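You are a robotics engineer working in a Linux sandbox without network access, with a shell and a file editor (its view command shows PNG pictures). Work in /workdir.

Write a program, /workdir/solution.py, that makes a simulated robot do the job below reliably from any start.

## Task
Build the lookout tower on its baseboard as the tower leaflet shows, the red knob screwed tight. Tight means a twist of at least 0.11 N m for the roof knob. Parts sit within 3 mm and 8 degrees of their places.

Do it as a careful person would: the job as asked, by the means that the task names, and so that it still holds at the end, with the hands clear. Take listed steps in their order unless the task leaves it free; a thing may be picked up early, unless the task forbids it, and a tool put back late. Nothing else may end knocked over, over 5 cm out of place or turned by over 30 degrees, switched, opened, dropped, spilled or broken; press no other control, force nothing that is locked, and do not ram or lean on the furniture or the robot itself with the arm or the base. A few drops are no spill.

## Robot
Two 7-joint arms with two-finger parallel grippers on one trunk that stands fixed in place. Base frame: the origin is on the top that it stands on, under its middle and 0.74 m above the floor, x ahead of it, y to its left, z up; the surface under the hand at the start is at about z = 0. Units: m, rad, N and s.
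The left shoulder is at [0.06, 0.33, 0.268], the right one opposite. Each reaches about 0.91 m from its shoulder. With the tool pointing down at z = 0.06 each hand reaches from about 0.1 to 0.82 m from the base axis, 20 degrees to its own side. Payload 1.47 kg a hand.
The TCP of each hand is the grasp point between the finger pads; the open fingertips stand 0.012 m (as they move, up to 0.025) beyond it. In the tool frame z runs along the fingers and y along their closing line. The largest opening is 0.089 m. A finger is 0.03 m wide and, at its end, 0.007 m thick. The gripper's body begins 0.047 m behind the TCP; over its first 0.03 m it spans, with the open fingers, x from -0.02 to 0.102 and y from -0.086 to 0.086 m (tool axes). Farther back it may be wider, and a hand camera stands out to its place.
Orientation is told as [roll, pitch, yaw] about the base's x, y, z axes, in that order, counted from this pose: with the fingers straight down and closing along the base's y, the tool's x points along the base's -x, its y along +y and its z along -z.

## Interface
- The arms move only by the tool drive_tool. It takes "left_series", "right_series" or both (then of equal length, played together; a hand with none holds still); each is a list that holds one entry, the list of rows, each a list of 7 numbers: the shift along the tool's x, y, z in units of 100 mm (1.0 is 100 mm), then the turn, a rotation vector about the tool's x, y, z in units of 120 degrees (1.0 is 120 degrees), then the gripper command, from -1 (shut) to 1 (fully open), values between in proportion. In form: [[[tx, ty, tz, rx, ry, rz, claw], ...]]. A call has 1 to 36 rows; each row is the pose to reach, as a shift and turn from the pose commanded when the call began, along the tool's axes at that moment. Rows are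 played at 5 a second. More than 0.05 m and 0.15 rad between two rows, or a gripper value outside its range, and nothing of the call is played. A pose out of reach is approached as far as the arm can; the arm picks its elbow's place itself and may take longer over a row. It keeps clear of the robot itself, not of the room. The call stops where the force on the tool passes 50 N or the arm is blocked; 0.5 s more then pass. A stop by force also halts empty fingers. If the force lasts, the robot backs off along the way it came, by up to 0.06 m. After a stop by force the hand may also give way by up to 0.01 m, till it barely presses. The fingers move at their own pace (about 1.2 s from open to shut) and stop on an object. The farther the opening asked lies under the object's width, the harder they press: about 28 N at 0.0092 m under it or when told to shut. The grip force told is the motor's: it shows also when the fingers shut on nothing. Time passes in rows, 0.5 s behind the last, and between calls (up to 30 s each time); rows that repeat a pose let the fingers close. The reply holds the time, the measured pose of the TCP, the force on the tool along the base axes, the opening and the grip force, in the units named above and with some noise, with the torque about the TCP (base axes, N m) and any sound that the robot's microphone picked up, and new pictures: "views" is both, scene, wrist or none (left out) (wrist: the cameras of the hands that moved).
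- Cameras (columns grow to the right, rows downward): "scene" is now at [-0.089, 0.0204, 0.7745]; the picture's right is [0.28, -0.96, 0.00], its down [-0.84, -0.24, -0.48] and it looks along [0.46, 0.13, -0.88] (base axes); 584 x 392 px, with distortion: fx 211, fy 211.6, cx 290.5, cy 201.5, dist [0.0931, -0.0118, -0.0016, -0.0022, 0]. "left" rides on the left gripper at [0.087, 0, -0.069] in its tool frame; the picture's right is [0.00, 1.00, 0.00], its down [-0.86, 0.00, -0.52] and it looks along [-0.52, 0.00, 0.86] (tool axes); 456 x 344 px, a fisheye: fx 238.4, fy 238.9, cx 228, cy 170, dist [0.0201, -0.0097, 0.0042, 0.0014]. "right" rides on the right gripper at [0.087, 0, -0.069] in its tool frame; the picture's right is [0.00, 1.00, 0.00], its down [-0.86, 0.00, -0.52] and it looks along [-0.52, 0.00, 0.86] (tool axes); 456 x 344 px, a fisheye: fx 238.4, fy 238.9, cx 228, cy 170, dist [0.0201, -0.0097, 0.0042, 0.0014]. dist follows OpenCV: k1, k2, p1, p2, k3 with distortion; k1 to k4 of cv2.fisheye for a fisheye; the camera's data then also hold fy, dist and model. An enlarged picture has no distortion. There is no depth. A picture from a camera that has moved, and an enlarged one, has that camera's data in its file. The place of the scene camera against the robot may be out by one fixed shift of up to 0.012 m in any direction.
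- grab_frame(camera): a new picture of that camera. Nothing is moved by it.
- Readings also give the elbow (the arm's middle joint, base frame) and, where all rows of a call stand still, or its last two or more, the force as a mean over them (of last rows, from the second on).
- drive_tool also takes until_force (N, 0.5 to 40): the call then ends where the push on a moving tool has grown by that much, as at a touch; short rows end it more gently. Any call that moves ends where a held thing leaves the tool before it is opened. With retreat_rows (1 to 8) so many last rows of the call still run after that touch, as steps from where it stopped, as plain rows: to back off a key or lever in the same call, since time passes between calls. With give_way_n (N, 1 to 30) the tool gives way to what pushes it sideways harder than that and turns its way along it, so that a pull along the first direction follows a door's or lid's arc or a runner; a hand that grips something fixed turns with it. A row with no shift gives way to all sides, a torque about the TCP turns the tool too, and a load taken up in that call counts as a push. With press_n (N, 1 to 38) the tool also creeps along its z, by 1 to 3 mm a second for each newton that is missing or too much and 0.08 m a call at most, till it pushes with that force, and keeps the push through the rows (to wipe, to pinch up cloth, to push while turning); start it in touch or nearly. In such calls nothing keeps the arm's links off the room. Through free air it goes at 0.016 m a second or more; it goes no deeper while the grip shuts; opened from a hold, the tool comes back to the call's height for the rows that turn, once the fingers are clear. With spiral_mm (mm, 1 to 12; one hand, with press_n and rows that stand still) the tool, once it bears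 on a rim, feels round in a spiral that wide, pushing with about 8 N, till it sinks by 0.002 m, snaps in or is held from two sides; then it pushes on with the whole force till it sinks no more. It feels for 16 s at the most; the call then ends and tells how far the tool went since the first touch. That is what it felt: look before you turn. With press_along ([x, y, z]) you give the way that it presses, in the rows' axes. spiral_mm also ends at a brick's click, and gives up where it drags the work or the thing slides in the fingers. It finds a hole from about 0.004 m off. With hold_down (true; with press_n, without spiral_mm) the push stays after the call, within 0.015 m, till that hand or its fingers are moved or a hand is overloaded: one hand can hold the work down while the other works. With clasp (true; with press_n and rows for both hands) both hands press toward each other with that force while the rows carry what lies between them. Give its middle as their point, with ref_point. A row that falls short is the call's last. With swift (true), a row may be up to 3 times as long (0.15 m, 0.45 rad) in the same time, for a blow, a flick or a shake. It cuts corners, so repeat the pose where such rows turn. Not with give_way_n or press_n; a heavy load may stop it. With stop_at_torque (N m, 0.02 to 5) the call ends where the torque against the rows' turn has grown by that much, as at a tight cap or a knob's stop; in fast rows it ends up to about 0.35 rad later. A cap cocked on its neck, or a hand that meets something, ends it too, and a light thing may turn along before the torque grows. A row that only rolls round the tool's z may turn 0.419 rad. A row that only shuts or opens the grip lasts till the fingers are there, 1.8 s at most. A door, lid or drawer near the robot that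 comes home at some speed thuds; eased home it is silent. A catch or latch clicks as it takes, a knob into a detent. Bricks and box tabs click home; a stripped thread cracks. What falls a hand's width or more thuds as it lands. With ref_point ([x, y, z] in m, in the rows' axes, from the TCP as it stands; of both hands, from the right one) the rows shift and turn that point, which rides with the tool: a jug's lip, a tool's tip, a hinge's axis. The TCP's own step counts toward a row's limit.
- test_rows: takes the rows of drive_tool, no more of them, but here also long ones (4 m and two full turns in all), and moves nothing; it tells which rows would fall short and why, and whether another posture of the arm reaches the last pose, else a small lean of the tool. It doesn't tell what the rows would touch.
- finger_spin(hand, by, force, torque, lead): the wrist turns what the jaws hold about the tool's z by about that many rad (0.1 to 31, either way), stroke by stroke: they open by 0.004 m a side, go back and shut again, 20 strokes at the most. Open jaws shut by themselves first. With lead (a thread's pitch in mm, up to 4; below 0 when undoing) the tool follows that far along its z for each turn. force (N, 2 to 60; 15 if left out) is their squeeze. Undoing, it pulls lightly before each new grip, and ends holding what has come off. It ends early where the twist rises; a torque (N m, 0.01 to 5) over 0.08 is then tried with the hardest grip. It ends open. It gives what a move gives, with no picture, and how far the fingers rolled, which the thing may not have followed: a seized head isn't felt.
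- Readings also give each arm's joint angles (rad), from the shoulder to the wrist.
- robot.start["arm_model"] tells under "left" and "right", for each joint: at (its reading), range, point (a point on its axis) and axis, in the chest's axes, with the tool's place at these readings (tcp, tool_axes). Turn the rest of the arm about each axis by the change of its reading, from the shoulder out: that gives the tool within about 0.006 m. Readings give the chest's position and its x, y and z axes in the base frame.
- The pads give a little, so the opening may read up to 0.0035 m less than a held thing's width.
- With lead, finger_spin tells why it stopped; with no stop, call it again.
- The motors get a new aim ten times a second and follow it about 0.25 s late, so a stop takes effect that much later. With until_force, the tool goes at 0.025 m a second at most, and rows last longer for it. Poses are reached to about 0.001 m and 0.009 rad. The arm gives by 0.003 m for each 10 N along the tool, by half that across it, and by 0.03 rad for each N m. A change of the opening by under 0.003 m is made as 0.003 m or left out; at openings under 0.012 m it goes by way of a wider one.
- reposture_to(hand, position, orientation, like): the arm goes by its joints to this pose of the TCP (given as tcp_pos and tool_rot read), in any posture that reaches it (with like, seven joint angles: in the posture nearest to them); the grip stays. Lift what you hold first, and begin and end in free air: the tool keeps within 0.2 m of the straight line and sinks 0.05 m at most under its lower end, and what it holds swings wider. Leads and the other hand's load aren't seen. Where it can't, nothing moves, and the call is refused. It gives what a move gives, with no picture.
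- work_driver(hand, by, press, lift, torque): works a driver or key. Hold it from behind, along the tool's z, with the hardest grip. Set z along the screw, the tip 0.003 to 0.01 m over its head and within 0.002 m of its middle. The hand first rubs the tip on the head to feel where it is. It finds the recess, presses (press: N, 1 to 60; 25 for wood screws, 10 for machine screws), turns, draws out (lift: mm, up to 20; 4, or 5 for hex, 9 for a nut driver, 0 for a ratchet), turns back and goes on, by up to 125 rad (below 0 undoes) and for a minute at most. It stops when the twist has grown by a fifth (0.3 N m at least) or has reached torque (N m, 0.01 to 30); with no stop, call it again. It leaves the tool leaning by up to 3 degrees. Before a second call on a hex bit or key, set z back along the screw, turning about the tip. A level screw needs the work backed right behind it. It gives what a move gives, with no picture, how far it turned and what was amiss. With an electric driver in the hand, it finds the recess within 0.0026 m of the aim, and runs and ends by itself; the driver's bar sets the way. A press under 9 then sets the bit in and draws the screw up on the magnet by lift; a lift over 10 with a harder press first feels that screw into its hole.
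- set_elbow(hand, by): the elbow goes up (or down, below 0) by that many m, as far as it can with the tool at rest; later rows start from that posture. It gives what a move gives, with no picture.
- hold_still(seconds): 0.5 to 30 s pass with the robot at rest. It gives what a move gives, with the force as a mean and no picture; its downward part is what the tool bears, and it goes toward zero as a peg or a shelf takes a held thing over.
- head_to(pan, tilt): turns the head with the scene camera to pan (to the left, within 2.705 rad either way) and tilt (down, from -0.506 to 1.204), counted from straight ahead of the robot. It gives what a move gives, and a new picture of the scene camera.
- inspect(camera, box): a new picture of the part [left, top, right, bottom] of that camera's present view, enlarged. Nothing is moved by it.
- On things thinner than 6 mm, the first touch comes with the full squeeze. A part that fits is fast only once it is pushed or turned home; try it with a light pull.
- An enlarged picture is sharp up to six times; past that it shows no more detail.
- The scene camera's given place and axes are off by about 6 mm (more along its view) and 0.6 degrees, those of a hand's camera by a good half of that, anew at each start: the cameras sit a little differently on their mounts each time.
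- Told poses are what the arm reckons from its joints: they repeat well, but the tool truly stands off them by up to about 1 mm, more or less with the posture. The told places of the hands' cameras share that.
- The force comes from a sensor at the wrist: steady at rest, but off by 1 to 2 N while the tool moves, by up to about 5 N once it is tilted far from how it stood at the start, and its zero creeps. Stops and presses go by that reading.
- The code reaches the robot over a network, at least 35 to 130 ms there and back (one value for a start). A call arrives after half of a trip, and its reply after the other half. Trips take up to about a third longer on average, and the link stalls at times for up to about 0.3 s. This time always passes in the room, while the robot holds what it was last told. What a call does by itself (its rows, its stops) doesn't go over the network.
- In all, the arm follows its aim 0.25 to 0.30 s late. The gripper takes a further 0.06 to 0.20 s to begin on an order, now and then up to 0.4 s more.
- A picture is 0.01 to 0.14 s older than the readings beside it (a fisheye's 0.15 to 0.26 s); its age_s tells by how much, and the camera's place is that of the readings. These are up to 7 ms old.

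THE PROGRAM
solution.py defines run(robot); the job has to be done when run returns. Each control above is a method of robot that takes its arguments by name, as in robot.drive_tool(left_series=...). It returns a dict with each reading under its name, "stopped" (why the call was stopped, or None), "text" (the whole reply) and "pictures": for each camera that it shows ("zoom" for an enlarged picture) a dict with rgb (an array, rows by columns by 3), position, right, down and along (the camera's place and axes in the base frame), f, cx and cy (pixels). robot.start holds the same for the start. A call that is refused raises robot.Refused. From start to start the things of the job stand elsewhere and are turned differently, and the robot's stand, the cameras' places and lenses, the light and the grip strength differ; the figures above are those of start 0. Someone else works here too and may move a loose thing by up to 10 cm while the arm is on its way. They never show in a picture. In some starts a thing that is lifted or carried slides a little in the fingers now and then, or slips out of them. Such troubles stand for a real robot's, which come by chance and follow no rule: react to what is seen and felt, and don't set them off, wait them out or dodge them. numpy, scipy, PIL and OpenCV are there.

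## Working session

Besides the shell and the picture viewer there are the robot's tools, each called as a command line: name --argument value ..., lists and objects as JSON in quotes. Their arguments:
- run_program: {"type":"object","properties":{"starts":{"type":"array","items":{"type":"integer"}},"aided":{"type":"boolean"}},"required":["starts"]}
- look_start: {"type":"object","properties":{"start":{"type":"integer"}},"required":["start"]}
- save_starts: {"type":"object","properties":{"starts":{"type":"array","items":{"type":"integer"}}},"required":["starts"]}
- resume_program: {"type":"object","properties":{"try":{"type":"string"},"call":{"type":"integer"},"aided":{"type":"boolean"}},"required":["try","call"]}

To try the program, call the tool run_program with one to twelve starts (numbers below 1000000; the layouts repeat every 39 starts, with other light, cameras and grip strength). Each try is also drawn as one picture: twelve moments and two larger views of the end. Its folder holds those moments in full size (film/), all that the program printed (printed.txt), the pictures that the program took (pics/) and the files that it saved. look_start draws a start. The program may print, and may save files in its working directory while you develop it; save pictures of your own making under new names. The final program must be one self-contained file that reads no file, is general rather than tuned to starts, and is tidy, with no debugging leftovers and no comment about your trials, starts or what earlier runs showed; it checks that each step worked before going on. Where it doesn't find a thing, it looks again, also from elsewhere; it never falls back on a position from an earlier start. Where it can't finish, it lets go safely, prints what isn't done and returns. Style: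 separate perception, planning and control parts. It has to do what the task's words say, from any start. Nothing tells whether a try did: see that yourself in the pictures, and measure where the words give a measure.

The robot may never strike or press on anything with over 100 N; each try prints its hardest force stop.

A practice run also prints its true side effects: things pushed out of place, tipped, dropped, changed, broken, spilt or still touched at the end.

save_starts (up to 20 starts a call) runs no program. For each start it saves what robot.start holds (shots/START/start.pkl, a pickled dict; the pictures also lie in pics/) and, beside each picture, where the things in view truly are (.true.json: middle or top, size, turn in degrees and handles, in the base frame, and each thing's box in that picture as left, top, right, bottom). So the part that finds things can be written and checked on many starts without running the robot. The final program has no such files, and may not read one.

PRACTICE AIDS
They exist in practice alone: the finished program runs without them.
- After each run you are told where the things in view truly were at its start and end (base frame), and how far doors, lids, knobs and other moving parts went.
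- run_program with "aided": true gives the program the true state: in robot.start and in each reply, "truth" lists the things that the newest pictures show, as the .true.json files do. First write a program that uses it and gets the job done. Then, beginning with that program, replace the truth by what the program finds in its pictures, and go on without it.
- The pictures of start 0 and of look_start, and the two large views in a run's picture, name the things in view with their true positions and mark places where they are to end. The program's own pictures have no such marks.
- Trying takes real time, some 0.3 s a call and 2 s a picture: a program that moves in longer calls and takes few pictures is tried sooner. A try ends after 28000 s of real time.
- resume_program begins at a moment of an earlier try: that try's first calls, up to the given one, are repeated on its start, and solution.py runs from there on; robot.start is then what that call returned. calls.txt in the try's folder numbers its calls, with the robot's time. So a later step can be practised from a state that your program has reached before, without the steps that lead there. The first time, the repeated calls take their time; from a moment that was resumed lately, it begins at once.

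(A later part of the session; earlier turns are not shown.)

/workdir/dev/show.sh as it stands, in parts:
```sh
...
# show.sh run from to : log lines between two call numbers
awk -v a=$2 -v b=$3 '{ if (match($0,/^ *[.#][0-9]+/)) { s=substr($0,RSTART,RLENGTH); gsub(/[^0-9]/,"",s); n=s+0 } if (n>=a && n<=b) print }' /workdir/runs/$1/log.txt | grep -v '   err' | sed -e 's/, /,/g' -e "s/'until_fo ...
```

```bash
cd /workdir; for s in 17 30; do echo == $s; grep -v '   err' runs/017_start$s/log.txt | grep -E -B2 'TROUBLE|transfer' | grep -vE '^--|around|follow|seat|tower' | head -32 | sed -e 's/, /,/g' -e "s/'until_force'/uf/" -e 's/the force on the tool changed by as much as was asked.*/FORCE/' | cut -c1-260; done
```

```text
== 17
#56 find knob 0.75 (array([ 0.2558,-0.3466, 0.0188]),np.float64(82.64234807577773))
#56 find ladder 0.75 (array([0.2312,0.2235,0.009 ]),np.float64(0.15828369744176043))
#56 transfer leg 1 leg at [0.179 0.196 0.067] tilt 0 right 0deg/42/0.7>0deg/42/0.0
    .63 t=128.6 drive r n=12 {uf: 7} p=[0.1787,0.194,0.2476] r=[0.004,0.0,-1.781] F=[0.0,-0.1,0.2] T=[0.02,-0.01,0.01] w=0.0415 right hand out of reach,approached as far as the arm can: row 4 (row 4: the arm would meet the other arm; short by 0.007 m and 0.0 r
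    .64 t=129.5 drive r n=9 {uf: 7} p=[0.1777,0.1943,0.2466] r=[0.004,0.0,-1.781] F=[-0.1,-0.2,0.3] T=[0.03,-0.03,0.01] w=0.0415 right hand out of reach,approached as far as the arm can: row 1 (row 1: the arm would meet the other arm; short by 0.009 m and 0.0 
#64 TROUBLE leg 1 the hand met something
    .73 t=145.5 repos r n=0  p=[0.2717,0.1705,0.2571] r=[-0.002,0.0,-1.749] F=[0.1,0.1,0.3] T=[-0.02,-0.01,-0.01] w=0.0415 
#75 review [0.18,0.2,0.02] []
#75 transfer leg 1 leg at [0.178 0.195 0.067] tilt 0 right 0deg/42/0.8>0deg/42/0.0
    .80 t=157.9 drive r n=12 {uf: 7} p=[0.1789,0.1942,0.2504] r=[-0.002,0.002,0.895] F=[0.1,0.3,0.2] T=[-0.04,0.01,0.0] w=0.0415 right hand out of reach,approached as far as the arm can: row 4 (row 4: the arm would meet the other arm; short by 0.009 m and 0.0 
    .81 t=158.7 drive r n=9 {uf: 7} p=[0.1788,0.1942,0.2506] r=[-0.002,0.002,0.895] F=[0.1,0.2,0.1] T=[-0.03,0.02,0.01] w=0.0415 right hand out of reach,approached as far as the arm can: row 1 (row 1: the arm would meet the other arm; short by 0.009 m and 0.0 
#81 TROUBLE leg 1 the hand met something
    .90 t=172.1 repos r n=0  p=[0.239,0.1437,0.2415] r=[0.0,-0.105,2.44] F=[0.3,-0.1,0.1] T=[0.0,0.05,0.01] w=0.0415 
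#92 review [0.18,0.19,0.02] []
#92 transfer leg 1 leg at [0.179 0.382 0.067] tilt 0 left 30deg/42/0.3>30deg/42/0.1
#109 TROUBLE leg 1 something has been moved
    .151 t=288.9 drive l n=1  p=[0.3409,0.2135,0.0951] r=[0.003,-0.536,1.573] F=[-0.2,1.1,2.6] T=[-0.34,-0.02,-0.02] w=0.0415 
    .152 t=296.8 drive l n=14 {uf: 15} p=[0.3401,0.2143,0.2741] r=[0.003,-0.536,1.573] F=[-0.4,0.9,2.4] T=[-0.28,-0.04,-0.04] w=0.0415 
#152 transfer leg 1 leg at [0.34  0.217 0.066] tilt 0 left 0deg/42/0.0>0deg/42/0.0
#180 transfer leg 2 leg at [0.178 0.195 0.067] tilt 0 right 0deg/32/1.0>0deg/42/0.0
    .192 t=383.5 drive r n=15 {uf: 15} p=[0.1769,0.195,0.1338] r=[0.001,-0.002,3.002] F=[0.4,-0.1,-0.6] T=[0.0,0.04,0.01] w=0.0139 right hand out of reach,approached as far as the arm can: row 6 (row 6: the arm would meet the other arm; short by 0.017 m and 0.
    .193 t=384.3 drive r n=10 {uf: 15} p=[0.1767,0.1948,0.1333] r=[0.003,-0.002,3.002] F=[0.4,0.0,-0.4] T=[-0.01,0.05,0.01] w=0.0139 right hand out of reach,approached as far as the arm can: row 1 (row 1: the arm would meet the other arm; short by 0.017 m and 
#193 TROUBLE leg 2 the hand met something
    .194 t=385.4 drive r n=10 {uf: 15} p=[0.1767,0.1949,0.1343] r=[0.003,-0.002,3.002] F=[0.4,-0.2,-0.4] T=[0.02,0.05,0.0] w=0.0139 right hand out of reach,approached as far as the arm can: row 2 (row 2: the arm would meet the other arm; short by 0.017 m and 0
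    .195 t=386.3 drive r n=9 {uf: 15} p=[0.1767,0.1948,0.1342] r=[0.003,-0.002,3.002] F=[0.3,-0.2,-0.3] T=[0.01,0.03,0.0] w=0.0139 right hand out of reach,approached as far as the arm can: row 1 (row 1: the arm would meet the other arm; short by 0.017 m and 0.
#195 TROUBLE leg 2 the hand met something
    .196 t=387.1 drive r n=9 {uf: 15} p=[0.1767,0.1948,0.1342] r=[0.003,-0.002,3.002] F=[0.4,-0.2,-0.3] T=[0.03,0.06,0.0] w=0.0139 right hand out of reach,approached as far as the arm can: row 1 (row 1: the arm would meet the other arm; short by 0.017 m and 0.
    .197 t=388.0 drive r n=9 {uf: 15} p=[0.1767,0.1948,0.1342] r=[0.003,-0.002,3.002] F=[0.4,-0.3,-0.5] T=[0.04,0.04,0.0] w=0.0139 right hand out of reach,approached as far as the arm can: row 1 (row 1: the arm would meet the other arm; short by 0.016 m and 0.
#197 TROUBLE leg 2 the hand met something
    .198 t=388.9 drive r n=9 {uf: 15} p=[0.1767,0.1948,0.1342] r=[0.003,-0.002,3.002] F=[0.5,-0.3,-0.4] T=[0.04,0.06,0.0] w=0.0139 right hand out of reach,approached as far as the arm can: row 1 (row 1: the arm would meet the other arm; short by 0.017 m and 0.
    .199 t=389.7 drive r n=9 {uf: 15} p=[0.1767,0.1948,0.1342] r=[0.003,-0.002,3.002] F=[0.5,-0.1,-0.5] T=[0.0,0.06,0.0] w=0.0139 right hand out of reach,approached as far as the arm can: row 1 (row 1: the arm would meet the other arm; short by 0.016 m and 0.0
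#199 TROUBLE leg 2 the hand met something
== 30
#57 find knob 0.71 (array([ 0.2139,-0.489 , 0.0286]),np.float64(120.77145719098257))
#57 find ladder 0.78 (array([0.2206,0.1873,0.0076]),np.float64(0.13092245200936575))
#57 transfer leg 1 leg at [0.189 0.404 0.067] tilt 0 left 30deg/42/0.2>30deg/42/0.1
#86 transfer leg 2 leg at [0.184 0.342 0.067] tilt 0 left 30deg/42/0.3>30deg/42/0.1
#115 transfer leg 3 leg at [0.175 0.218 0.067] tilt 0 right 0deg/42/1.0>0deg/42/0.1
    .122 t=258.5 drive r n=11 {uf: 7} p=[0.1752,0.2175,0.2137] r=[-0.002,0.002,2.204] F=[-0.1,0.0,-0.1] T=[0.0,-0.03,0.01] w=0.0416 right hand out of reach,approached as far as the arm can: row 6 (row 6: the arm would meet the other arm; short by 0.018 m and 0
    .123 t=259.3 drive r n=6 {uf: 7} p=[0.1752,0.2175,0.214] r=[-0.002,0.002,2.204] F=[0.0,0.1,0.0] T=[-0.01,-0.01,0.01] w=0.0416 right hand out of reach,approached as far as the arm can: row 1 (row 1: the arm would meet the other arm; short by 0.018 m and 0.0
#123 TROUBLE leg 3 the hand met something
    .132 t=273.1 repos r n=0  p=[0.2158,0.1324,0.2579] r=[0.003,-0.004,0.351] F=[0.1,0.1,-0.2] T=[0.0,0.01,0.0] w=0.0416 
#134 review [0.18,0.22,0.02] []
#134 transfer leg 3 leg at [0.18  0.279 0.067] tilt 0 left 30deg/32/0.8>30deg/42/0.1
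#165 transfer leg 4 leg at [0.176 0.217 0.067] tilt 0 right 0deg/42/1.0>0deg/42/0.0
    .172 t=360.3 drive r n=12 {uf: 7} p=[0.175,0.2169,0.2245] r=[-0.002,0.002,-3.125] F=[-0.4,0.2,-0.2] T=[-0.03,-0.07,0.0] w=0.0416 right hand out of reach,approached as far as the arm can: row 6 (row 6: the arm would meet the other arm; short by 0.013 m and 
    .173 t=361.1 drive r n=7 {uf: 7} p=[0.1753,0.2168,0.2233] r=[-0.002,0.002,-3.125] F=[-0.6,0.3,0.1] T=[-0.04,-0.11,0.01] w=0.0416 right hand out of reach,approached as far as the arm can: row 1 (row 1: the arm would meet the other arm; short by 0.013 m and 
#173 TROUBLE leg 4 the hand met something
    .183 t=377.4 repos r n=0  p=[0.2675,0.1923,0.2577] r=[0.0,0.0,-1.747] F=[-0.3,-0.3,-0.1] T=[0.06,-0.05,0.01] w=0.0416 
#185 review [0.18,0.22,0.02] []
#185 transfer leg 4 leg at [0.175 0.217 0.067] tilt 0 right 0deg/42/1.6>0deg/42/0.0
    .191 t=387.1 drive r n=14 {uf: 7} p=[0.1758,0.2172,0.2763] r=[0.003,0.004,0.281] F=[-0.4,-0.5,-0.6] T=[0.07,-0.07,0.01] w=0.0416 right hand out of reach,approached as far as the arm can: row 4 (row 4: the arm would meet the other arm; short by 0.01 m and 0
    .192 t=388.0 drive r n=11 {uf: 7} p=[0.1758,0.2171,0.2761] r=[0.002,0.004,0.281] F=[-0.4,-0.4,-0.5] T=[0.07,-0.07,0.01] w=0.0416 right hand out of reach,approached as far as the arm can: row 1 (row 1: the arm would meet the other arm; short by 0.01 m and 0
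#192 TROUBLE leg 4 the hand met something
    .202 t=406.5 repos r n=0  p=[0.2669,0.1925,0.2577] r=[-0.004,0.0,-1.745] F=[-0.2,-0.3,-0.1] T=[0.05,-0.04,0.02] w=0.0416 
#204 review [0.18,0.22,0.02] []
#204 transfer leg 4 leg at [0.175 0.217 0.067] tilt 0 right 0deg/42/1.9>0deg/42/0.0
    .210 t=419.0 drive r n=12 {uf: 7} p=[0.1755,0.218,0.211] r=[0.002,0.004,2.15] F=[-0.2,-0.1,-0.2] T=[0.03,-0.03,0.01] w=0.0416 right hand out of reach,approached as far as the arm can: row 7 (row 7: the arm would meet the other arm; short by 0.015 m and 0.0
    .211 t=419.8 drive r n=6 {uf: 7} p=[0.1755,0.2181,0.2115] r=[0.002,0.004,2.15] F=[-0.2,-0.1,0.0] T=[0.02,-0.03,0.01] w=0.0416 right hand out of reach,approached as far as the arm can: row 1 (row 1: the arm would meet the other arm; short by 0.015 m and 0.0
#211 TROUBLE leg 4 the hand met something
    .220 t=433.9 repos r n=0  p=[0.2158,0.1305,0.2575] r=[0.0,-0.002,0.35] F=[0.1,0.0,-0.4] T=[0.01,0.01,0.01] w=0.0416 
#222 review [0.18,0.22,0.02] []
#222 transfer leg 4 leg at [0.176 0.217 0.067] tilt 0 right 0deg/42/2.0>0deg/42/0.0
    .228 t=447.0 drive r n=11 {uf: 7} p=[0.1745,0.2172,0.2259] r=[-0.002,0.001,3.114] F=[-0.1,-0.1,-0.1] T=[0.01,-0.01,0.0] w=0.0416 right hand out of reach,approached as far as the arm can: row 5 (row 5: the arm would meet the other arm; short by 0.015 m and 
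    .229 t=447.8 drive r n=7 {uf: 7} p=[0.1745,0.2171,0.2259] r=[-0.002,0.001,3.114] F=[0.0,-0.1,-0.2] T=[0.01,-0.01,0.0] w=0.0416 right hand out of reach,approached as far as the arm can: row 1 (row 1: the arm would meet the other arm; short by 0.015 m and 0.
```

```bash
cd /workdir && for s in 0 10 12 21; do echo == $s; grep -v '   err' runs/017_start$s/log.txt | grep -E -B3 'TROUBLE.*met' | sed -e 's/, /,/g' -e "s/'until_force'/uf/" -e 's/the force on the tool changed by as much as was asked.*/FORCE/' | cut -c1-260; done
```

```text
== 0
  #300 reposture_to REFUSED reposture_to was refused: it found no way there; nothing moved
    .301 t=617.9 drive l n=16 {uf: 12} p=[0.2442,-0.2673,0.2227] r=[-0.005,-0.038,1.406] F=[0.3,0.1,0.7] T=[-0.02,0.06,0.01] w=0.0549 left hand out of reach,approached as far as the arm can: row 16 (row 16: the arm would meet the other arm; short by 0.013 m an
    .302 t=618.6 drive l n=1 {uf: 12} p=[0.244,-0.2672,0.2228] r=[-0.005,-0.038,1.406] F=[0.4,0.3,0.5] T=[-0.05,0.07,0.01] w=0.0549 left hand out of reach,approached as far as the arm can: row 1 (row 1: the arm would meet the other arm; short by 0.013 m and 0.
#302 TROUBLE knob the hand met something
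== 10
#201 follow platform [-0.32,0.07,-0.] 0.8
    .202 t=389.5 drive l n=12 {uf: 7} p=[0.2301,-0.2527,0.2327] r=[-0.002,-0.003,1.349] F=[0.2,0.1,0.4] T=[-0.02,0.04,-0.01] w=0.0388 left hand out of reach,approached as far as the arm can: row 4 (row 4: the arm would meet the other arm; short by 0.012 m and 
    .203 t=390.3 drive l n=9 {uf: 7} p=[0.2301,-0.2527,0.233] r=[-0.002,-0.002,1.349] F=[0.3,0.2,0.6] T=[-0.04,0.04,-0.01] w=0.0388 left hand out of reach,approached as far as the arm can: row 1 (row 1: the arm would meet the other arm; short by 0.012 m and 0.
#203 TROUBLE platform the hand met something
== 12
#211 follow platform [0.4,0.48,0.] 0.88
    .212 t=416.2 drive l n=24 {uf: 7} p=[0.1846,-0.2101,0.2326] r=[0.047,-0.16,-2.744] F=[-0.1,-0.4,-0.5] T=[0.03,0.01,0.01] w=0.0388 left hand out of reach,approached as far as the arm can: row 16 (row 16: the arm would meet the other arm; short by 0.012 m an
    .213 t=417.0 drive l n=9 {uf: 7} p=[0.1846,-0.2101,0.233] r=[0.047,-0.159,-2.744] F=[-0.2,-0.3,-0.5] T=[0.02,-0.01,0.01] w=0.0388 left hand out of reach,approached as far as the arm can: row 1 (row 1: the arm would meet the other arm; short by 0.012 m and 
#213 TROUBLE platform the hand met something
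== 21
  #248 reposture_to REFUSED reposture_to was refused: it found no way there; nothing moved
    .249 t=520.4 drive l n=16 {uf: 12} p=[0.195,-0.2423,0.2336] r=[0.012,0.517,-0.107] F=[0.5,-0.2,-0.5] T=[0.02,0.13,0.01] w=0.084 left hand out of reach,approached as far as the arm can: row 16 (row 16: the arm would meet the other arm; short by 0.014 m and 
    .250 t=521.2 drive l n=1 {uf: 12} p=[0.1951,-0.2423,0.2338] r=[0.012,0.517,-0.107] F=[0.5,-0.1,-0.4] T=[0.02,0.11,0.01] w=0.084 left hand out of reach,approached as far as the arm can: row 1 (row 1: the arm would meet the other arm; short by 0.014 m and 0.
#250 TROUBLE lookout room the hand met something
```

```bash
cd /workdir && wc -l dev/p*.py && cat dev/p00_head.py dev/p16_arm.py dev/p17_world.py
```

```text
   106 dev/p00_head.py
   199 dev/p10_shape.py
   239 dev/p15_parts.py
    88 dev/p16_arm.py
   151 dev/p17_world.py
    64 dev/p18_tower.py
   275 dev/p20_view.py
    31 dev/p25_find.py
   155 dev/p27_scan.py
   186 dev/p30_stock.py
   173 dev/p40_pilot.py
   245 dev/p45_grasp.py
   219 dev/p60_hand.py
   414 dev/p70_job.py
  2545 total
"""Builds the toy lookout tower: legs, brace frame, platform, room, roof, knob, ladder.

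The file has five parts: geometry helpers, models of the parts, perception, planning, control,
and at the end the job itself, step by step.
"""
import collections
import copy
import functools
import heapq
import itertools

import cv2
import numpy as np
from scipy import ndimage
from scipy.spatial.transform import Rotation


# ======================================================================================
# Geometry
# ======================================================================================

MM = 0.001
EX, EY, EZ = np.eye(3)
TOOL_DOWN = np.diag([-1.0, 1.0, -1.0])


def unit(v):
    v = np.asarray(v, float)
    return v / np.maximum(np.linalg.norm(v, axis=-1, keepdims=True), 1e-12)


def wrap(angle, period=2 * np.pi):
    return (angle + period / 2) % period - period / 2


def turn(vector):
    """Rotation matrix of a rotation vector."""
    return cv2.Rodrigues(np.asarray(vector, float).reshape(3, 1))[0]


def turn_vector(matrix):
    return Rotation.from_matrix(matrix[:3, :3]).as_rotvec()


def turn_onto(a, b):
    """The smallest rotation that takes direction a to direction b."""
    a, b = unit(a), unit(b)
    axis = np.cross(a, b)
    if np.linalg.norm(axis) < 1e-9:
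        return np.eye(3) if a @ b > 0 else turn(np.pi * unit(np.cross(a, [0.6, 0.48, 0.64])))
    return turn(unit(axis) * np.arctan2(np.linalg.norm(axis), a @ b))


def pose(position=(0, 0, 0), axes=None):
    matrix = np.eye(4)
    matrix[:3, 3] = position
    if axes is not None:
        matrix[:3, :3] = axes
    return matrix


def yawed(position, yaw):
    return pose(position, turn(EZ * yaw))


def inverse(matrix):
    return np.linalg.inv(matrix)


def apply(matrix, points):
    return np.asarray(points, float) @ matrix[:3, :3].T + matrix[:3, 3]


def shifted(matrix, shift):
    return pose(matrix[:3, 3] + shift, matrix[:3, :3])


def yaw_of(matrix):
    """Turn about the vertical, whatever the tilt."""
    level = turn_onto(matrix[:3, 2], EZ) @ matrix[:3, :3]
    return np.arctan2(level[1, 0], level[0, 0])


def angle_between(a, b):
    return float(np.arccos(np.clip(unit(a) @ unit(b), -1, 1)))


def tilt_of(matrix):
    return angle_between(matrix[:3, 2], EZ)


def heading(angle):
    return np.array([np.cos(angle), np.sin(angle), 0.0])


def blend(a, b, share):
    """The pose that share of the way from a to b."""
    rotation = a[:3, :3] @ turn(turn_vector(a[:3, :3].T @ b[:3, :3]) * share)
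    return pose(a[:3, 3] + (b[:3, 3] - a[:3, 3]) * share, rotation)


def apart(a, b):
    """Distance and angle between two poses."""
    return (float(np.linalg.norm(a[:3, 3] - b[:3, 3])),
            float(np.linalg.norm(turn_vector(a[:3, :3].T @ b[:3, :3]))))



class Arm:
    """Kinematics of one arm, for many postures at once."""

    REST = np.array([0.0, -0.4, 0.0, 2.2, 0.0, 1.25, 0.0])
    LIMIT_MARGIN = np.array([0.3, 0.3, 0.3, 0.12, 0.3, 0.3, 0.22])

    def __init__(self, model, chest):
        self.readings = np.array(model['at'])
        self.low, self.high = np.array(model['range']).T
        self.points = apply(chest, model['point'])
        self.axes = unit(np.array(model['axis']) @ chest[:3, :3].T)
        axes = Rotation.from_matrix(np.array(model['tool_axes']).T).as_matrix()
        self.tool = chest @ pose(model['tcp'], axes)
        self.shoulder = self.points[0]
        self.crosses = np.array([np.cross(np.eye(3), axis) for axis in self.axes])

    def forward(self, joints):
        """Tool poses, joint points and joint axes."""
        change = np.atleast_2d(joints) - self.readings
        count = len(change)
        rotation, shift = np.tile(np.eye(3), (count, 1, 1)), np.zeros((count, 3))
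        points, axes = np.zeros((count, 7, 3)), np.zeros((count, 7, 3))
        for k, cross in enumerate(self.crosses):
            points[:, k] = rotation @ self.points[k] + shift
            axes[:, k] = rotation @ self.axes[k]
            angle = change[:, k, None, None]
            rotation = rotation @ (np.eye(3) + np.sin(angle) * cross + (1 - np.cos(angle)) * (cross @ cross))
            shift = points[:, k] - rotation @ self.points[k]
        tools = np.tile(np.eye(4), (count, 1, 1))
        tools[:, :3, :3] = rotation @ self.tool[:3, :3]
        tools[:, :3, 3] = rotation @ self.tool[:3, 3] + shift
        return tools, points, axes

    def seeds(self, targets, swivel):
        joints = np.tile(self.REST, (len(targets), 1))
        joints[:, 2] = swivel
        tools, _, _ = self.forward(joints)
        bearings = [np.arctan2(*(t[:, :3, 3] - 0.25 * t[:, :3, 2] - self.shoulder)[:, 1::-1].T)
                    for t in (targets, tools)]
        joints[:, 0] = wrap(bearings[0] - bearings[1]) * np.sign(self.axes[0, 2])
        return joints

    def solve(self, targets, swivel=0.0, seeds=None):
        """Joints for the targets with the third joint held, and which of them are within reach."""
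        targets = np.asarray(targets).reshape(-1, 4, 4)
        joints = self.seeds(targets, swivel) if seeds is None else np.tile(seeds, (len(targets), 1)).astype(float)
        moving = [0, 1, 3, 4, 5]
        for _ in range(40):
            tools, points, axes = self.forward(joints)
            miss = np.hstack([targets[:, :3, 3] - tools[:, :3, 3],
                              0.3 * np.cross(tools[:, :3, 2], targets[:, :3, 2])])
            if np.abs(miss).max() < 2e-5:
                break
            sideways = axes - np.einsum('nkj,nj->nk', axes, tools[:, :3, 2])[..., None] * tools[:, None, :3, 2]
            rates = np.concatenate([np.cross(axes, tools[:, None, :3, 3] - points), 0.3 * sideways], 2)[:, moving]
            step = np.linalg.solve(rates @ rates.transpose(0, 2, 1) + 2e-4 * np.eye(5), rates @ miss[..., None])[..., 0]
            joints[:, moving] += step / np.maximum(np.abs(step).max(1, keepdims=True) / 0.35, 1)
        now, wanted = tools[:, :3, 0], targets[:, :3, 0]
        roll = np.arctan2(np.einsum('nj,nj->n', np.cross(now, wanted), axes[:, 6]), np.einsum('nj,nj->n', now, wanted))
        joints[:, 6] = wrap(joints[:, 6] + roll) if seeds is None else joints[:, 6] + roll
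        reached = (np.abs(miss).max(1) < 5e-4) & (np.einsum('nj,nj->n', tools[:, :3, 2], targets[:, :3, 2]) > 0)
        reached &= np.all((joints > self.low + self.LIMIT_MARGIN) & (joints < self.high - self.LIMIT_MARGIN), 1)
        return joints, reached

    def balls(self, joints):
        """Centres of balls along the links from the upper arm to the wrist, and their radii."""
        tools, points, axes = self.forward(joints)
        wrist, forearm = points[:, 4], axes[:, 4]
        bend = wrist + forearm * np.einsum('nj,nj->n', points[:, 3] - wrist, forearm)[:, None]
        flange = tools[:, :3, 3] - 0.16 * tools[:, :3, 2]
        knuckle = tools[:, :3, 3] - 0.25 * tools[:, :3, 2]
        centres = [(points[:, 1] + points[:, 2]) / 2, points[:, 2], points[:, 3], bend,
                   0.7 * bend + 0.3 * wrist, 0.45 * bend + 0.55 * wrist, 0.2 * bend + 0.8 * wrist,
                   wrist, knuckle, (knuckle + flange) / 2, flange]
        return np.stack(centres, 1), np.array([90, 80, 110, 85, 65, 60, 65, 75, 60, 48, 45]) * MM

    def strain(self, joints):
        """A cost for postures near the joints' ends, with a straight or a twisted wrist, or stretched out."""
        room = np.minimum(joints - self.low, self.high - joints) - self.LIMIT_MARGIN
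        return (2 * np.maximum(0.25 - room, 0).sum(1) + 2 * np.maximum(0.5 - np.abs(joints[:, 5]), 0)
                + 0.3 * np.maximum(np.abs(joints[:, 4]) - 1.2, 0) + 2 * np.maximum(0.8 - joints[:, 3], 0))

    @staticmethod
    def travel(a, b):
        return np.linalg.norm((np.asarray(b) - a) * [1, 1, 1, 1, 0.6, 0.6, 0.35], axis=-1)


SIDES = ('left', 'right')
FAR = 0.06
AIR = 0.022


class Thing:
    """A part, board or leaflet, and where it is believed to be."""

    def __init__(self, part, place, margin=0.0):
        self.part, self.place, self.margin = part, place, margin
        self.examined = False

    @property
    def middle(self):
        return apply(self.place, self.part.shape.middle)

    @property
    def cover(self):
        return self.part.shape, self.place, self.margin + 1.0 * MM

    def gaps(self, centres, radii):
        """How far each ball stays off this thing, up to FAR."""
        local = apply(inverse(self.place), centres)
        low, high = self.part.shape.bounds
        distances = np.linalg.norm(np.maximum(np.maximum(low - local, local - high), 0), axis=-1)
        near = distances - radii - self.margin < FAR
        if near.any():
            from_solids = self.part.shape.distance(local[near])
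            distances[near] = np.where(distances[near] > 0, np.maximum(from_solids, distances[near]), from_solids)
        return np.minimum(distances - radii - self.margin, FAR)


class World:
    """The room, the things on the table and the two arms."""

    TABLE_WIDTH = 1.2
    BACK_WALL = 0.70
    TALLEST = 0.16

    def __init__(self, start, wall):
        chest = pose(start['chest position'], np.array(start['chest axes']).T)
        self.arms = {side: Arm(start['arm_model'][side], chest) for side in SIDES}
        self.wall, self.wall_doubt = wall, 0.03
        self.leaflets = [Thing(LEAFLET, pose((0.575, self.wall - back, 0)), 0.012) for back in (0.37, 0.78)]
        self.boards, self.parts = [], []
        self.tower = self.held = None
        self.places_in_doubt = []

    @property
    def table_edge(self):
        """The y at which the table ends on the right, under the rim of a higher bench."""
        return self.wall - self.TABLE_WIDTH

    @property
    def things(self):
        return self.leaflets + self.boards + self.parts

    @property
    def loose(self):
        return [thing for thing in self.parts if thing not in self.tower.things]

    @property
    def missing(self):
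        known = collections.Counter(thing.part for thing in [*self.parts, self.held] if thing)
        return list((collections.Counter(KIT) - known).elements())

    def lift(self, thing):
        self.parts.remove(thing)
        self.held = thing

    def set_down(self, place):
        self.held.place, self.held.examined = place, False
        self.parts.append(self.held)
        self.held = None

    def lose_held(self, point):
        self.places_in_doubt.append(point)
        self.held, self.tower.in_doubt = None, True

    def forget(self, thing):
        """Gives up the belief in where a part is; it has to be looked for again."""
        self.parts.remove(thing)
        self.places_in_doubt.append(thing.middle)

    def level_at(self, points):
        """The height of the table, board or baseboard under these points."""
        points = np.asarray(points, float) * [1, 1, 0]
        level = np.zeros(points.shape[:-1])
        tops = [(board, PARTS_BOARD_TOP) for board in self.boards] + ([(self.tower.baseboard, BOARD_TOP)] if self.tower else [])
        for board, top in tops:
            inside = board.part.shape.distance(apply(inverse(board.place), points.reshape(-1, 3)) + EZ * 4 * MM) < 0
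            level[inside.reshape(level.shape)] = top * MM
        return level

    def floor_gaps(self, centres, radii):
        """How far each ball stays off the table and the boards."""
        gaps = np.minimum(centres[..., 2] - radii, FAR)
        for board in self.boards:
            gaps = np.minimum(gaps, board.gaps(centres, radii))
        return gaps

    def room_gaps(self, centres, radii):
        """How far each ball stays off the walls, the bench and the head's pole."""
        x, y, z = np.moveaxis(centres, -1, 0)
        bench = [np.maximum(y - self.table_edge - self.wall_doubt - rim, z - top) for rim, top in ((0.035, 0.145), (0.015, 0.22))]
        pole = np.hypot(x, y) - np.interp(z, [0.3, 0.4], [0.065, 0.08])
        return np.minimum.reduce([self.wall - self.wall_doubt - y, self.BACK_WALL - x, *bench, pole]) - radii

    def column_gaps(self, centres, radii, sides=SIDES):
        gaps = np.full(centres.shape[:-1], FAR)
        for side in sides:
            shoulder = self.arms[side].shoulder
            column = np.maximum(np.linalg.norm(centres[..., :2] - shoulder[:2], axis=-1) - 0.066, centres[..., 2] - shoulder[2])
            gaps = np.minimum(gaps, np.minimum(column, np.linalg.norm(centres - shoulder, axis=-1) - 0.095) - radii)
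        return gaps

    def thing_gaps(self, centres, radii, skip=()):
        gaps = np.full(centres.shape[:-1], FAR)
        for thing in self.leaflets + self.parts:
            if thing not in skip:
                gaps = np.minimum(gaps, thing.gaps(centres, radii))
        return gaps

    def covers(self, point, skip=()):
        """The things that may hide something near the point."""
        return [thing.cover for thing in self.leaflets + self.parts
                if thing not in skip and thing.part is not BASEBOARD
                and np.linalg.norm(thing.middle - point) < thing.part.shape.radius + 0.25]

    def blocked_share(self, eye, target, aim=None, skip=()):
        """How much of the thing aimed at, or else of the target, is hidden from eye."""
        points = target[None] if aim is None else apply(aim.place, aim.part.shape.skin[::8])
        hidden = (self.column_gaps(eye + np.linspace(0, 1, 12)[:, None] * (target - eye), 0.0) < 0).any() | np.zeros(len(points), bool)
        for shape, place, _ in self.covers(target, [aim, *skip]) if aim else ():
            hidden |= shape.hides(apply(inverse(place), eye), apply(inverse(place), points))
        return hidden.mean()

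    def gaps(self, centres, radii, skip=()):
        """How far each row of balls stays off the floor, the room, the arms' columns and the things."""
        return np.stack([self.floor_gaps(centres, radii), self.room_gaps(centres, radii),
                         self.column_gaps(centres, radii), self.thing_gaps(centres, radii, skip)], -1).min(-2)


def links_shape(arm, joints):
    """The column and the first links of an arm, as far as they stand in a camera's way."""
    stations = np.vstack([arm.shoulder * [1, 1, 0], arm.shoulder, arm.balls(joints)[0][0, [1, 3, 7]]]) / MM
    shape = Shape()
    for a, b, radius in zip(stations, stations[1:], (66, 70, 70, 50)):
        shape.rod(a, b + 40 * unit(b - a), radius, edges='')
    return shape
```

```bash
cd /workdir && cat dev/p40_pilot.py
```

```text
# ======================================================================================
# Planning
# ======================================================================================

def carried(tools, points):
    """Points of the tool's frame for each of the tool poses."""
    return np.einsum('nij,kj->nki', tools[:, :3, :3], points) + tools[:, None, :3, 3]


def ball_gaps(centres, radii, other_centres, other_radii):
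    distances = np.linalg.norm(centres[..., :, None, :] - other_centres[..., None, :, :], axis=-1)
    return (distances - radii[:, None] - other_radii).min((-1, -2))


class Load:
    """A thing in a hand, and the grasp by which it is held."""

    def __init__(self, thing, grasp):
        self.thing, self.grasp = thing, grasp

    @property
    def in_tool(self):
        return inverse(self.grasp.tool)

    @property
    def points(self):
        return apply(self.in_tool, self.thing.part.shape.skin)


class Pilot:
    """Finds free postures and ways for one arm while the other one stands still."""

    SWIVELS = (0.0, 0.45, -0.45, 0.9, -0.9)
    HAND_CENTRES = np.array([[0, -45, -45], [0, 45, -45], [0, -25, -5], [0, 25, -5], [0, 0, -110], [85, 0, -80]]) * MM
    HAND_RADII = np.array([50, 50, 35, 35, 58, 28]) * MM

    def __init__(self, world, side):
        self.world, self.side, self.arm = world, side, world.arms[side]
        self.other_side = SIDES[side == 'left']
        self.other_joints = None
        self.mishaps = []

    def _other_balls(self):
        other = self.world.arms[self.other_side]
        centres, radii = other.balls(self.other_joints)
        hand = carried(other.forward(self.other_joints)[0], self.HAND_CENTRES)
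        return np.vstack([centres[0], hand[0]]), np.concatenate([radii, self.HAND_RADII])

    def link_gaps(self, joints):
        """How far the links stay off the room, the things and the other arm, and the hand off the links."""
        world = self.world
        centres, radii = self.arm.balls(joints)
        hand = carried(self.arm.forward(joints)[0], self.HAND_CENTRES)
        outer = np.s_[:, 4:]
        gaps = [world.room_gaps(centres, radii).min(1), world.floor_gaps(centres, radii).min(1),
                world.thing_gaps(centres, radii).min(1), world.column_gaps(centres, radii, [self.other_side]).min(1),
                world.column_gaps(centres[outer], radii[4:], [self.side]).min(1) + 0.012,
                ball_gaps(hand, self.HAND_RADII, centres[:, :2], radii[:2]) + AIR]
        if self.other_joints is not None:
            gaps.append(ball_gaps(np.concatenate([centres, hand], 1), np.concatenate([radii, self.HAND_RADII]),
                                  *self._other_balls()) - 0.02)
        return np.stack(gaps, 1)

    def hand_gaps(self, tools, width, load=None, skip=()):
        """How far the gripper and its load stay off everything, and above whatever may stand on the table."""
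        centres, radii = gripper_balls(round(width / MM))
        if load:
            centres, radii = np.vstack([centres, load.points]), np.concatenate([radii, np.zeros(len(load.points))])
        centres = carried(tools, centres)
        headroom = (centres[..., 2] - radii).min(1) - self.world.TALLEST
        return np.column_stack([self.world.gaps(centres, radii, [load.thing, *skip] if load else skip), headroom])

    def gaps(self, joints, width, load=None):
        return np.hstack([self.link_gaps(joints), self.hand_gaps(self.arm.forward(joints)[0], width, load)])

    def postures(self, tools):
        """For each tool pose the handiest free posture and what it costs (inf where there is none)."""
        tools = np.asarray(tools).reshape(-1, 4, 4)
        best, costs = np.zeros((len(tools), 7)), np.full(len(tools), np.inf)
        for swivel in self.SWIVELS:
            open_cases = np.flatnonzero(costs > abs(swivel) + 0.3)
            if not len(open_cases):
                break
            joints, reached = self.arm.solve(tools[open_cases], swivel)
            if not reached.any():
                continue
            joints, cases = joints[reached], open_cases[reached]
            gaps = self.link_gaps(joints).min(1)
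            cost = np.where(gaps < 0.008, np.inf, abs(swivel) + 25 * np.maximum(0.04 - gaps, 0) + self.arm.strain(joints))
            better = cost < costs[cases]
            best[cases[better]], costs[cases[better]] = joints[better], cost[better]
        return best, costs

    def wariness(self, tools):
        """A cost for tool poses like those at which something has gone wrong before."""
        distances = np.array([[apart(tool, mishap) for mishap in self.mishaps] for tool in tools]).reshape(len(tools), -1, 2)
        return np.exp(-((distances / [0.04, 0.5]) ** 2).sum(2)).sum(1)

    def free_between(self, a, b, width, load):
        """Whether the joints can go straight from a to b; near its ends the way may be as tight as they are."""
        shares = np.linspace(0, 1, int(np.abs(b - a)[:6].sum() / 0.04 + abs(b[6] - a[6]) / 0.15) + 3)
        gaps = self.gaps(a + shares[:, None] * (b - a), width, load)
        return bool(np.all(gaps >= np.minimum(AIR, np.minimum(gaps[0], gaps[-1]) - 2 * MM)))

    def _stopovers(self, start, goal):
        tools = self.arm.forward([start, (start + goal) / 2, goal])[0]
        inward = np.array([0.3, 0.45 * self.arm.shoulder[1], 0.42])
        vias = []
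        for joints, tool in zip((start, (start + goal) / 2, goal), tools):
            upright = turn_onto(tool[:3, 2], -EZ) @ tool[:3, :3]
            targets = [shifted(tool, EZ * lift) for lift in (0.05, 0.11, 0.2)]
            targets += [pose(tool[:3, 3] + (inward - tool[:3, 3]) * share, upright) for share in (0.4, 1.0)]
            targets += [pose([*tool[:2, 3], height], upright) for height in (0.3, 0.42)]
            solved, reached = self.arm.solve(targets, seeds=joints)
            vias += list(solved[reached])
        return vias

    def route(self, start, goal, width, load=None):
        """Postures to pass from start to goal, or None."""
        if self.free_between(start, goal, width, load):
            return [goal]
        vias = self._stopovers(start, goal)
        nodes = [start, goal] + [via for via in vias if self.gaps(via[None], width, load).min() >= AIR]
        queue, done = [(0.0, 0.0, [0])], set()
        while queue:
            _, length, way = heapq.heappop(queue)
            if way[-1] in done or (len(way) > 1 and not self.free_between(nodes[way[-2]], nodes[way[-1]], width, load)):
                continue
            if way[-1] == 1:
                return [nodes[k] for k in way[1:]]
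            done.add(way[-1])
            for k in set(range(len(nodes))) - done:
                further = length + 0.3 + self.arm.travel(nodes[way[-1]], nodes[k])
                heapq.heappush(queue, (further + self.arm.travel(nodes[k], goal), further, way + [k]))
        return None

    def hops(self, a, b):
        """Cuts the straight way of the joints into pieces along which the tool keeps near a straight line."""
        path = self.arm.forward(a + np.linspace(0, 1, 15)[:, None] * (b - a))[0][:, :3, 3]
        chord = path[0] + np.linspace(0, 1, 15)[:, None] * (path[-1] - path[0])
        if np.linalg.norm(path - chord, axis=1).max() < 0.12 and path[:, 2].min() > min(path[0, 2], path[-1, 2]) - 0.03:
            return [b]
        return self.hops(a, (a + b) / 2) + self.hops((a + b) / 2, b)

    def parking(self):
        """A posture high on the arm's own side."""
        outer = min(self.world.wall - 0.17, 0.5) if self.side == 'left' else -0.5
        tools = np.array([pose((x, outer * share, z), turn(EZ * yaw) @ TOOL_DOWN) for share in (1, 0.85)
                          for x, z in ((0.26, 0.46), (0.3, 0.42)) for yaw in (np.pi, 2.4, -2.4)])
        joints, costs = self.postures(tools)
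        costs[self.hand_gaps(tools, MAX_OPENING).min(1) < AIR] = np.inf
        return joints[np.argmin(costs + 0.05 * np.arange(len(costs)))]

    def viewpoints(self, target, distance, slants, width, aim=None):
        """Free postures from which the camera sees the target, or the thing aimed at: joints, sights and costs."""
        tools, sights, costs = [], [], []
        for slant, yaw, stretch in itertools.product(slants, np.radians(np.arange(0, 360, 20)), (1.0, 1.25, 1.55)):
            pitch = max(slant - 0.45, 0.0)
            axes = turn(EZ * yaw) @ turn(-EY * pitch) @ TOOL_DOWN
            for sideways in (0.0, -0.3, 0.3):
                sights.append(axes @ unit([-np.tan(slant - pitch), np.tan(sideways), 1]))
                tools.append(pose(target - sights[-1] * distance * stretch - axes @ CAMERA_IN_TOOL, axes))
                costs.append(3 * (stretch - 1) + 0.5 * abs(sideways))
        tools, sights, costs = np.array(tools), np.array(sights), np.array(costs)
        cases = np.flatnonzero(self.hand_gaps(tools, width).min(1) > AIR + 0.008)
        joints, strain = self.postures(tools[cases])
        cases, joints, strain = (values[np.isfinite(strain)] for values in (cases, joints, strain))
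        eyes = carried(tools[cases], CAMERA_IN_TOOL[None])[:, 0]
        blocked = [self.world.blocked_share(eye, target, aim) for eye in eyes]
        return joints, sights[cases], costs[cases] + strain + 4 * np.array(blocked)
```

```bash
cd /workdir && cat dev/p60_hand.py
```

```text
# ======================================================================================
# Control
# ======================================================================================

class Trouble(Exception):
    """Something did not go as planned."""


class Refusal(Trouble):
    """The robot would not make a move."""


class Rig:
    """The robot and its latest readings."""

    def __init__(self, robot):
        self.robot, self.readings = robot, dict(robot.start)

    def call(self, control, **arguments):
        try:
            reply = getattr(self.robot, control)(**arguments)
        except self.robot.Refused as refusal:
            raise Refusal(f'{control} was refused: {refusal}') from None
        self.readings.update(reply)
        return reply


class Hand:
    """One arm with its gripper and its camera."""

    GIVE = 0.4 * MM

    def __init__(self, rig, world, side):
        self.rig, self.world, self.side = rig, world, side
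        self.pilot, self.device = Pilot(world, side), Camera()
        self.lens = View(rig.readings['pictures'][side], self.device)
        self.lens_in_tool = inverse(self.tool) @ self.lens.told
        self.aim, self.opening = self.tool, MAX_OPENING
        self.other = self.load = self.visit = None
        self.at_rest = True

    def _reading(self, name):
        return np.array(self.rig.readings[f'{self.side}_{name}'], float)

    @property
    def tool(self):
        return pose(self._reading('tcp_pos'), Rotation.from_euler('xyz', self._reading('tool_rot')).as_matrix() @ TOOL_DOWN)

    @property
    def joints(self):
        return self._reading('joint angles')

    @property
    def width(self):
        return float(self._reading('width'))

    @property
    def load_covers(self):
        return [(self.load.thing.part.shape, self.tool @ self.load.in_tool, 1.5 * MM)] if self.load else []

    def grips(self, grasp):
        return -4.5 * MM < self.width - grasp.width < 3 * MM

    def _move(self, control, aim, **arguments):
        """Makes a call that moves the arm and keeps track of the commanded pose; tells why it stopped, if it did."""
        stopped = self.rig.call(control, **arguments)['stopped']
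        self.at_rest = False
        self.other.pilot.other_joints = self.joints
        miss = (np.inf, np.inf) if stopped or aim is None else apart(aim, self.tool)
        self.aim = aim if np.all(np.less(miss, (1.5 * MM, 0.02))) else self.tool
        if aim is not None and not stopped and np.any(np.greater(miss, (9 * MM, 0.08))):
            stopped = 'the tool fell short'
        if self.load and not self.grips(self.load.grasp):
            raise Trouble(f'the {self.load.thing.part.name} slipped out of the fingers')
        return stopped

    def _rows(self, poses):
        claw = float(np.clip(2 * self.opening / MAX_OPENING - 1, -1, 1))
        steps = [inverse(self.aim) @ target for target in poses]
        rows = [[*map(float, step[:3, 3] * 10), *map(float, turn_vector(step) / np.radians(120)), claw] for step in steps]
        return {f'{self.side}_series': [rows]}

    def through(self, stations, step=0.02, **options):
        """Takes the tool along straight lines from station to station; tells why it stopped, if it did."""
        poses = []
        for start, end in zip([self.aim, *stations], stations):
            distance, angle = apart(start, end)
            count = int(max(distance / step, angle / 0.1)) + 1
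            poses += [blend(start, end, k / count) for k in range(1, count + 1)]
        for batch in itertools.batched(poses, 30):
            stopped = self._move('drive_tool', batch[-1], **self._rows(batch), **options)
            if stopped:
                return stopped
        return None

    def feel(self, stations, step=2 * MM, near=0.0, push=4.5):
        """Goes gently through stations and tells whether it met something: twice in one place, or once near the end."""
        met = None
        for _ in range(8):
            if not self.through(stations, step, until_force=push):
                return False
            if apart(stations[-1], self.tool)[0] < near or (met is not None and apart(met, self.tool)[0] < 1.5 * MM):
                break
            met = self.tool
            passed = np.argmin([np.dot(apart(station, met), (1, 0.1)) for station in stations])
            stations = stations[passed + 1:] or stations[-1:]
        return True

    def glide(self, stations, push=7):
        """Goes through stations where nothing should be in the way."""
        if self.feel(stations, 0.02, push=push):
            raise Trouble('the hand met something')

    def press_down(self, force, spiral_mm=0):
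        """Pushes straight down from where the hand is, with spiral_mm feeling round for a way on; then eases off."""
        options = {'press_n': force, 'press_along': (self.aim[:3, :3].T @ -EZ).tolist()}
        self._move('drive_tool', None, **self._rows([self.aim] * 8), **options, **({'spiral_mm': spiral_mm} if spiral_mm else {}))
        push = self._reading('wrist_force')[2]
        if push > 3:
            self.through([shifted(self.aim, EZ * push * self.GIVE)])

    def spin(self, angle, lead, torque):
        """Turns what lies between the fingers, and tells whether the torque was reached. The fingers end open."""
        stopped = self._move('finger_spin', None, hand=self.side, by=angle, lead=lead, torque=torque)
        self.opening = self.width
        return 'torque' in (stopped or '')

    def unscrew(self, lead):
        """Undoes what lies between the fingers, and tells whether it has come off and is held."""
        stopped = self._move('finger_spin', None, hand=self.side, by=-25.0, lead=-lead, torque=0.3)
        self.opening = self.width
        return 'off' in (stopped or '')

    def set_opening(self, opening):
        self.opening = float(np.clip(opening, 0, MAX_OPENING))
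        self.through([self.aim])

    def let_go(self, opening):
        self.load = None
        self.set_opening(opening)

    def enter(self, hold):
        """Goes to the top of a hold's way down."""
        self.other.park()
        self.travel(hold.high)
        self.visit = hold

    def withdraw(self):
        """Leaves the hold that it visits by that hold's way up."""
        if self.visit:
            way, rise = self.visit.way, self.aim[2, 3] - self.visit.tool[2, 3]
            here = [np.interp(rise, way[:, 2], column) for column in way.T]
            self.glide([shifted(self.aim, shift - here) for shift in way if shift[2] > rise + 2 * MM], 15)
            self.visit = None

    def travel(self, goal):
        """Goes to a posture through free air."""
        self.withdraw()
        if np.abs(goal - self.joints).max() < 0.02:
            return
        way = self.pilot.route(self.joints, goal, self.width, self.load)
        if way is None:
            raise Trouble('no free way for the arm')
        for a, b in zip([self.joints, *way], way):
            for joints in self.pilot.hops(a, b):
                self._hop(joints)

    def _hop(self, joints):
        """Goes to a nearby posture. Where the robot refuses that, the tool goes part of the way in plain rows first."""
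        arm = self.pilot.arm
        tool = arm.forward(joints)[0][0]
        orientation = Rotation.from_matrix(tool[:3, :3] @ TOOL_DOWN).as_euler('xyz')
        for share in (0.3, 0.5, 1.0):
            try:
                stopped = self._move('reposture_to', tool, hand=self.side, position=tool[:3, 3].tolist(),
                                     orientation=orientation.tolist(), like=joints.tolist())
            except Refusal:
                self.glide(list(arm.forward(self.joints + np.linspace(0, share, 9)[1:, None] * (joints - self.joints))[0]), 12)
                continue
            if stopped or np.linalg.norm(np.diff(arm.balls([self.joints, joints])[0], axis=0), axis=2).max() > 0.08:
                raise Trouble(f'the arm did not get to its posture: {stopped}')
            return

    def park(self):
        self.travel(self.pilot.parking)

    def look(self, point, radius):
        """An enlarged picture of what lies within radius of the point."""
        if not self.at_rest:
            self.rig.call('hold_still', seconds=0.5)
            self.at_rest = True
        self.lens.told = self.tool @ self.lens_in_tool
        size = np.array(self.lens.rgb.shape[1::-1])
        half = np.clip(self.lens.focal[0] * np.arctan2(radius, np.linalg.norm(point - self.lens.eye)), 38, size[1] / 2)
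        centre = np.clip(self.lens.project(point), half, size - half)
        box = [int(round(edge)) for edge in (*(centre - half), *(centre + half))]
        picture = self.rig.call('inspect', camera=self.side, box=box)['pictures']['zoom']
        covers = [(gripper_shape(round(self.width / MM)), self.tool, 1.0 * MM)]
        covers += [(links_shape(hand.pilot.arm, hand.joints), np.eye(4), 0.0) for hand in (self, self.other)]
        return View(picture, self.device, covers)

    def look_around(self, point, radius, distance, slants, count, earlier=(), aim=None):
        """Pictures of one place from up to count sides, unlike each other and the earlier eye points."""
        self.withdraw()
        self.other.park()
        joints, sights, costs = self.pilot.viewpoints(point, distance, slants, self.width, aim)
        seen = [unit(point - eye) for eye in earlier]
        views = []
        while len(views) < count and np.isfinite(costs).any():
            novelty = np.arccos(np.clip(sights @ np.transpose(seen), -1, 1)).min(1) if seen else 0.0
            best = np.argmin(costs + 0.35 * self.pilot.arm.travel(self.joints, joints) - 4 * np.minimum(novelty, 0.9))
            costs[best] = np.inf
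            if self.pilot.route(self.joints, joints[best], self.width, self.load):
                self.travel(joints[best])
                views.append(self.look(point, radius))
                seen.append(sights[best])
        return views
```

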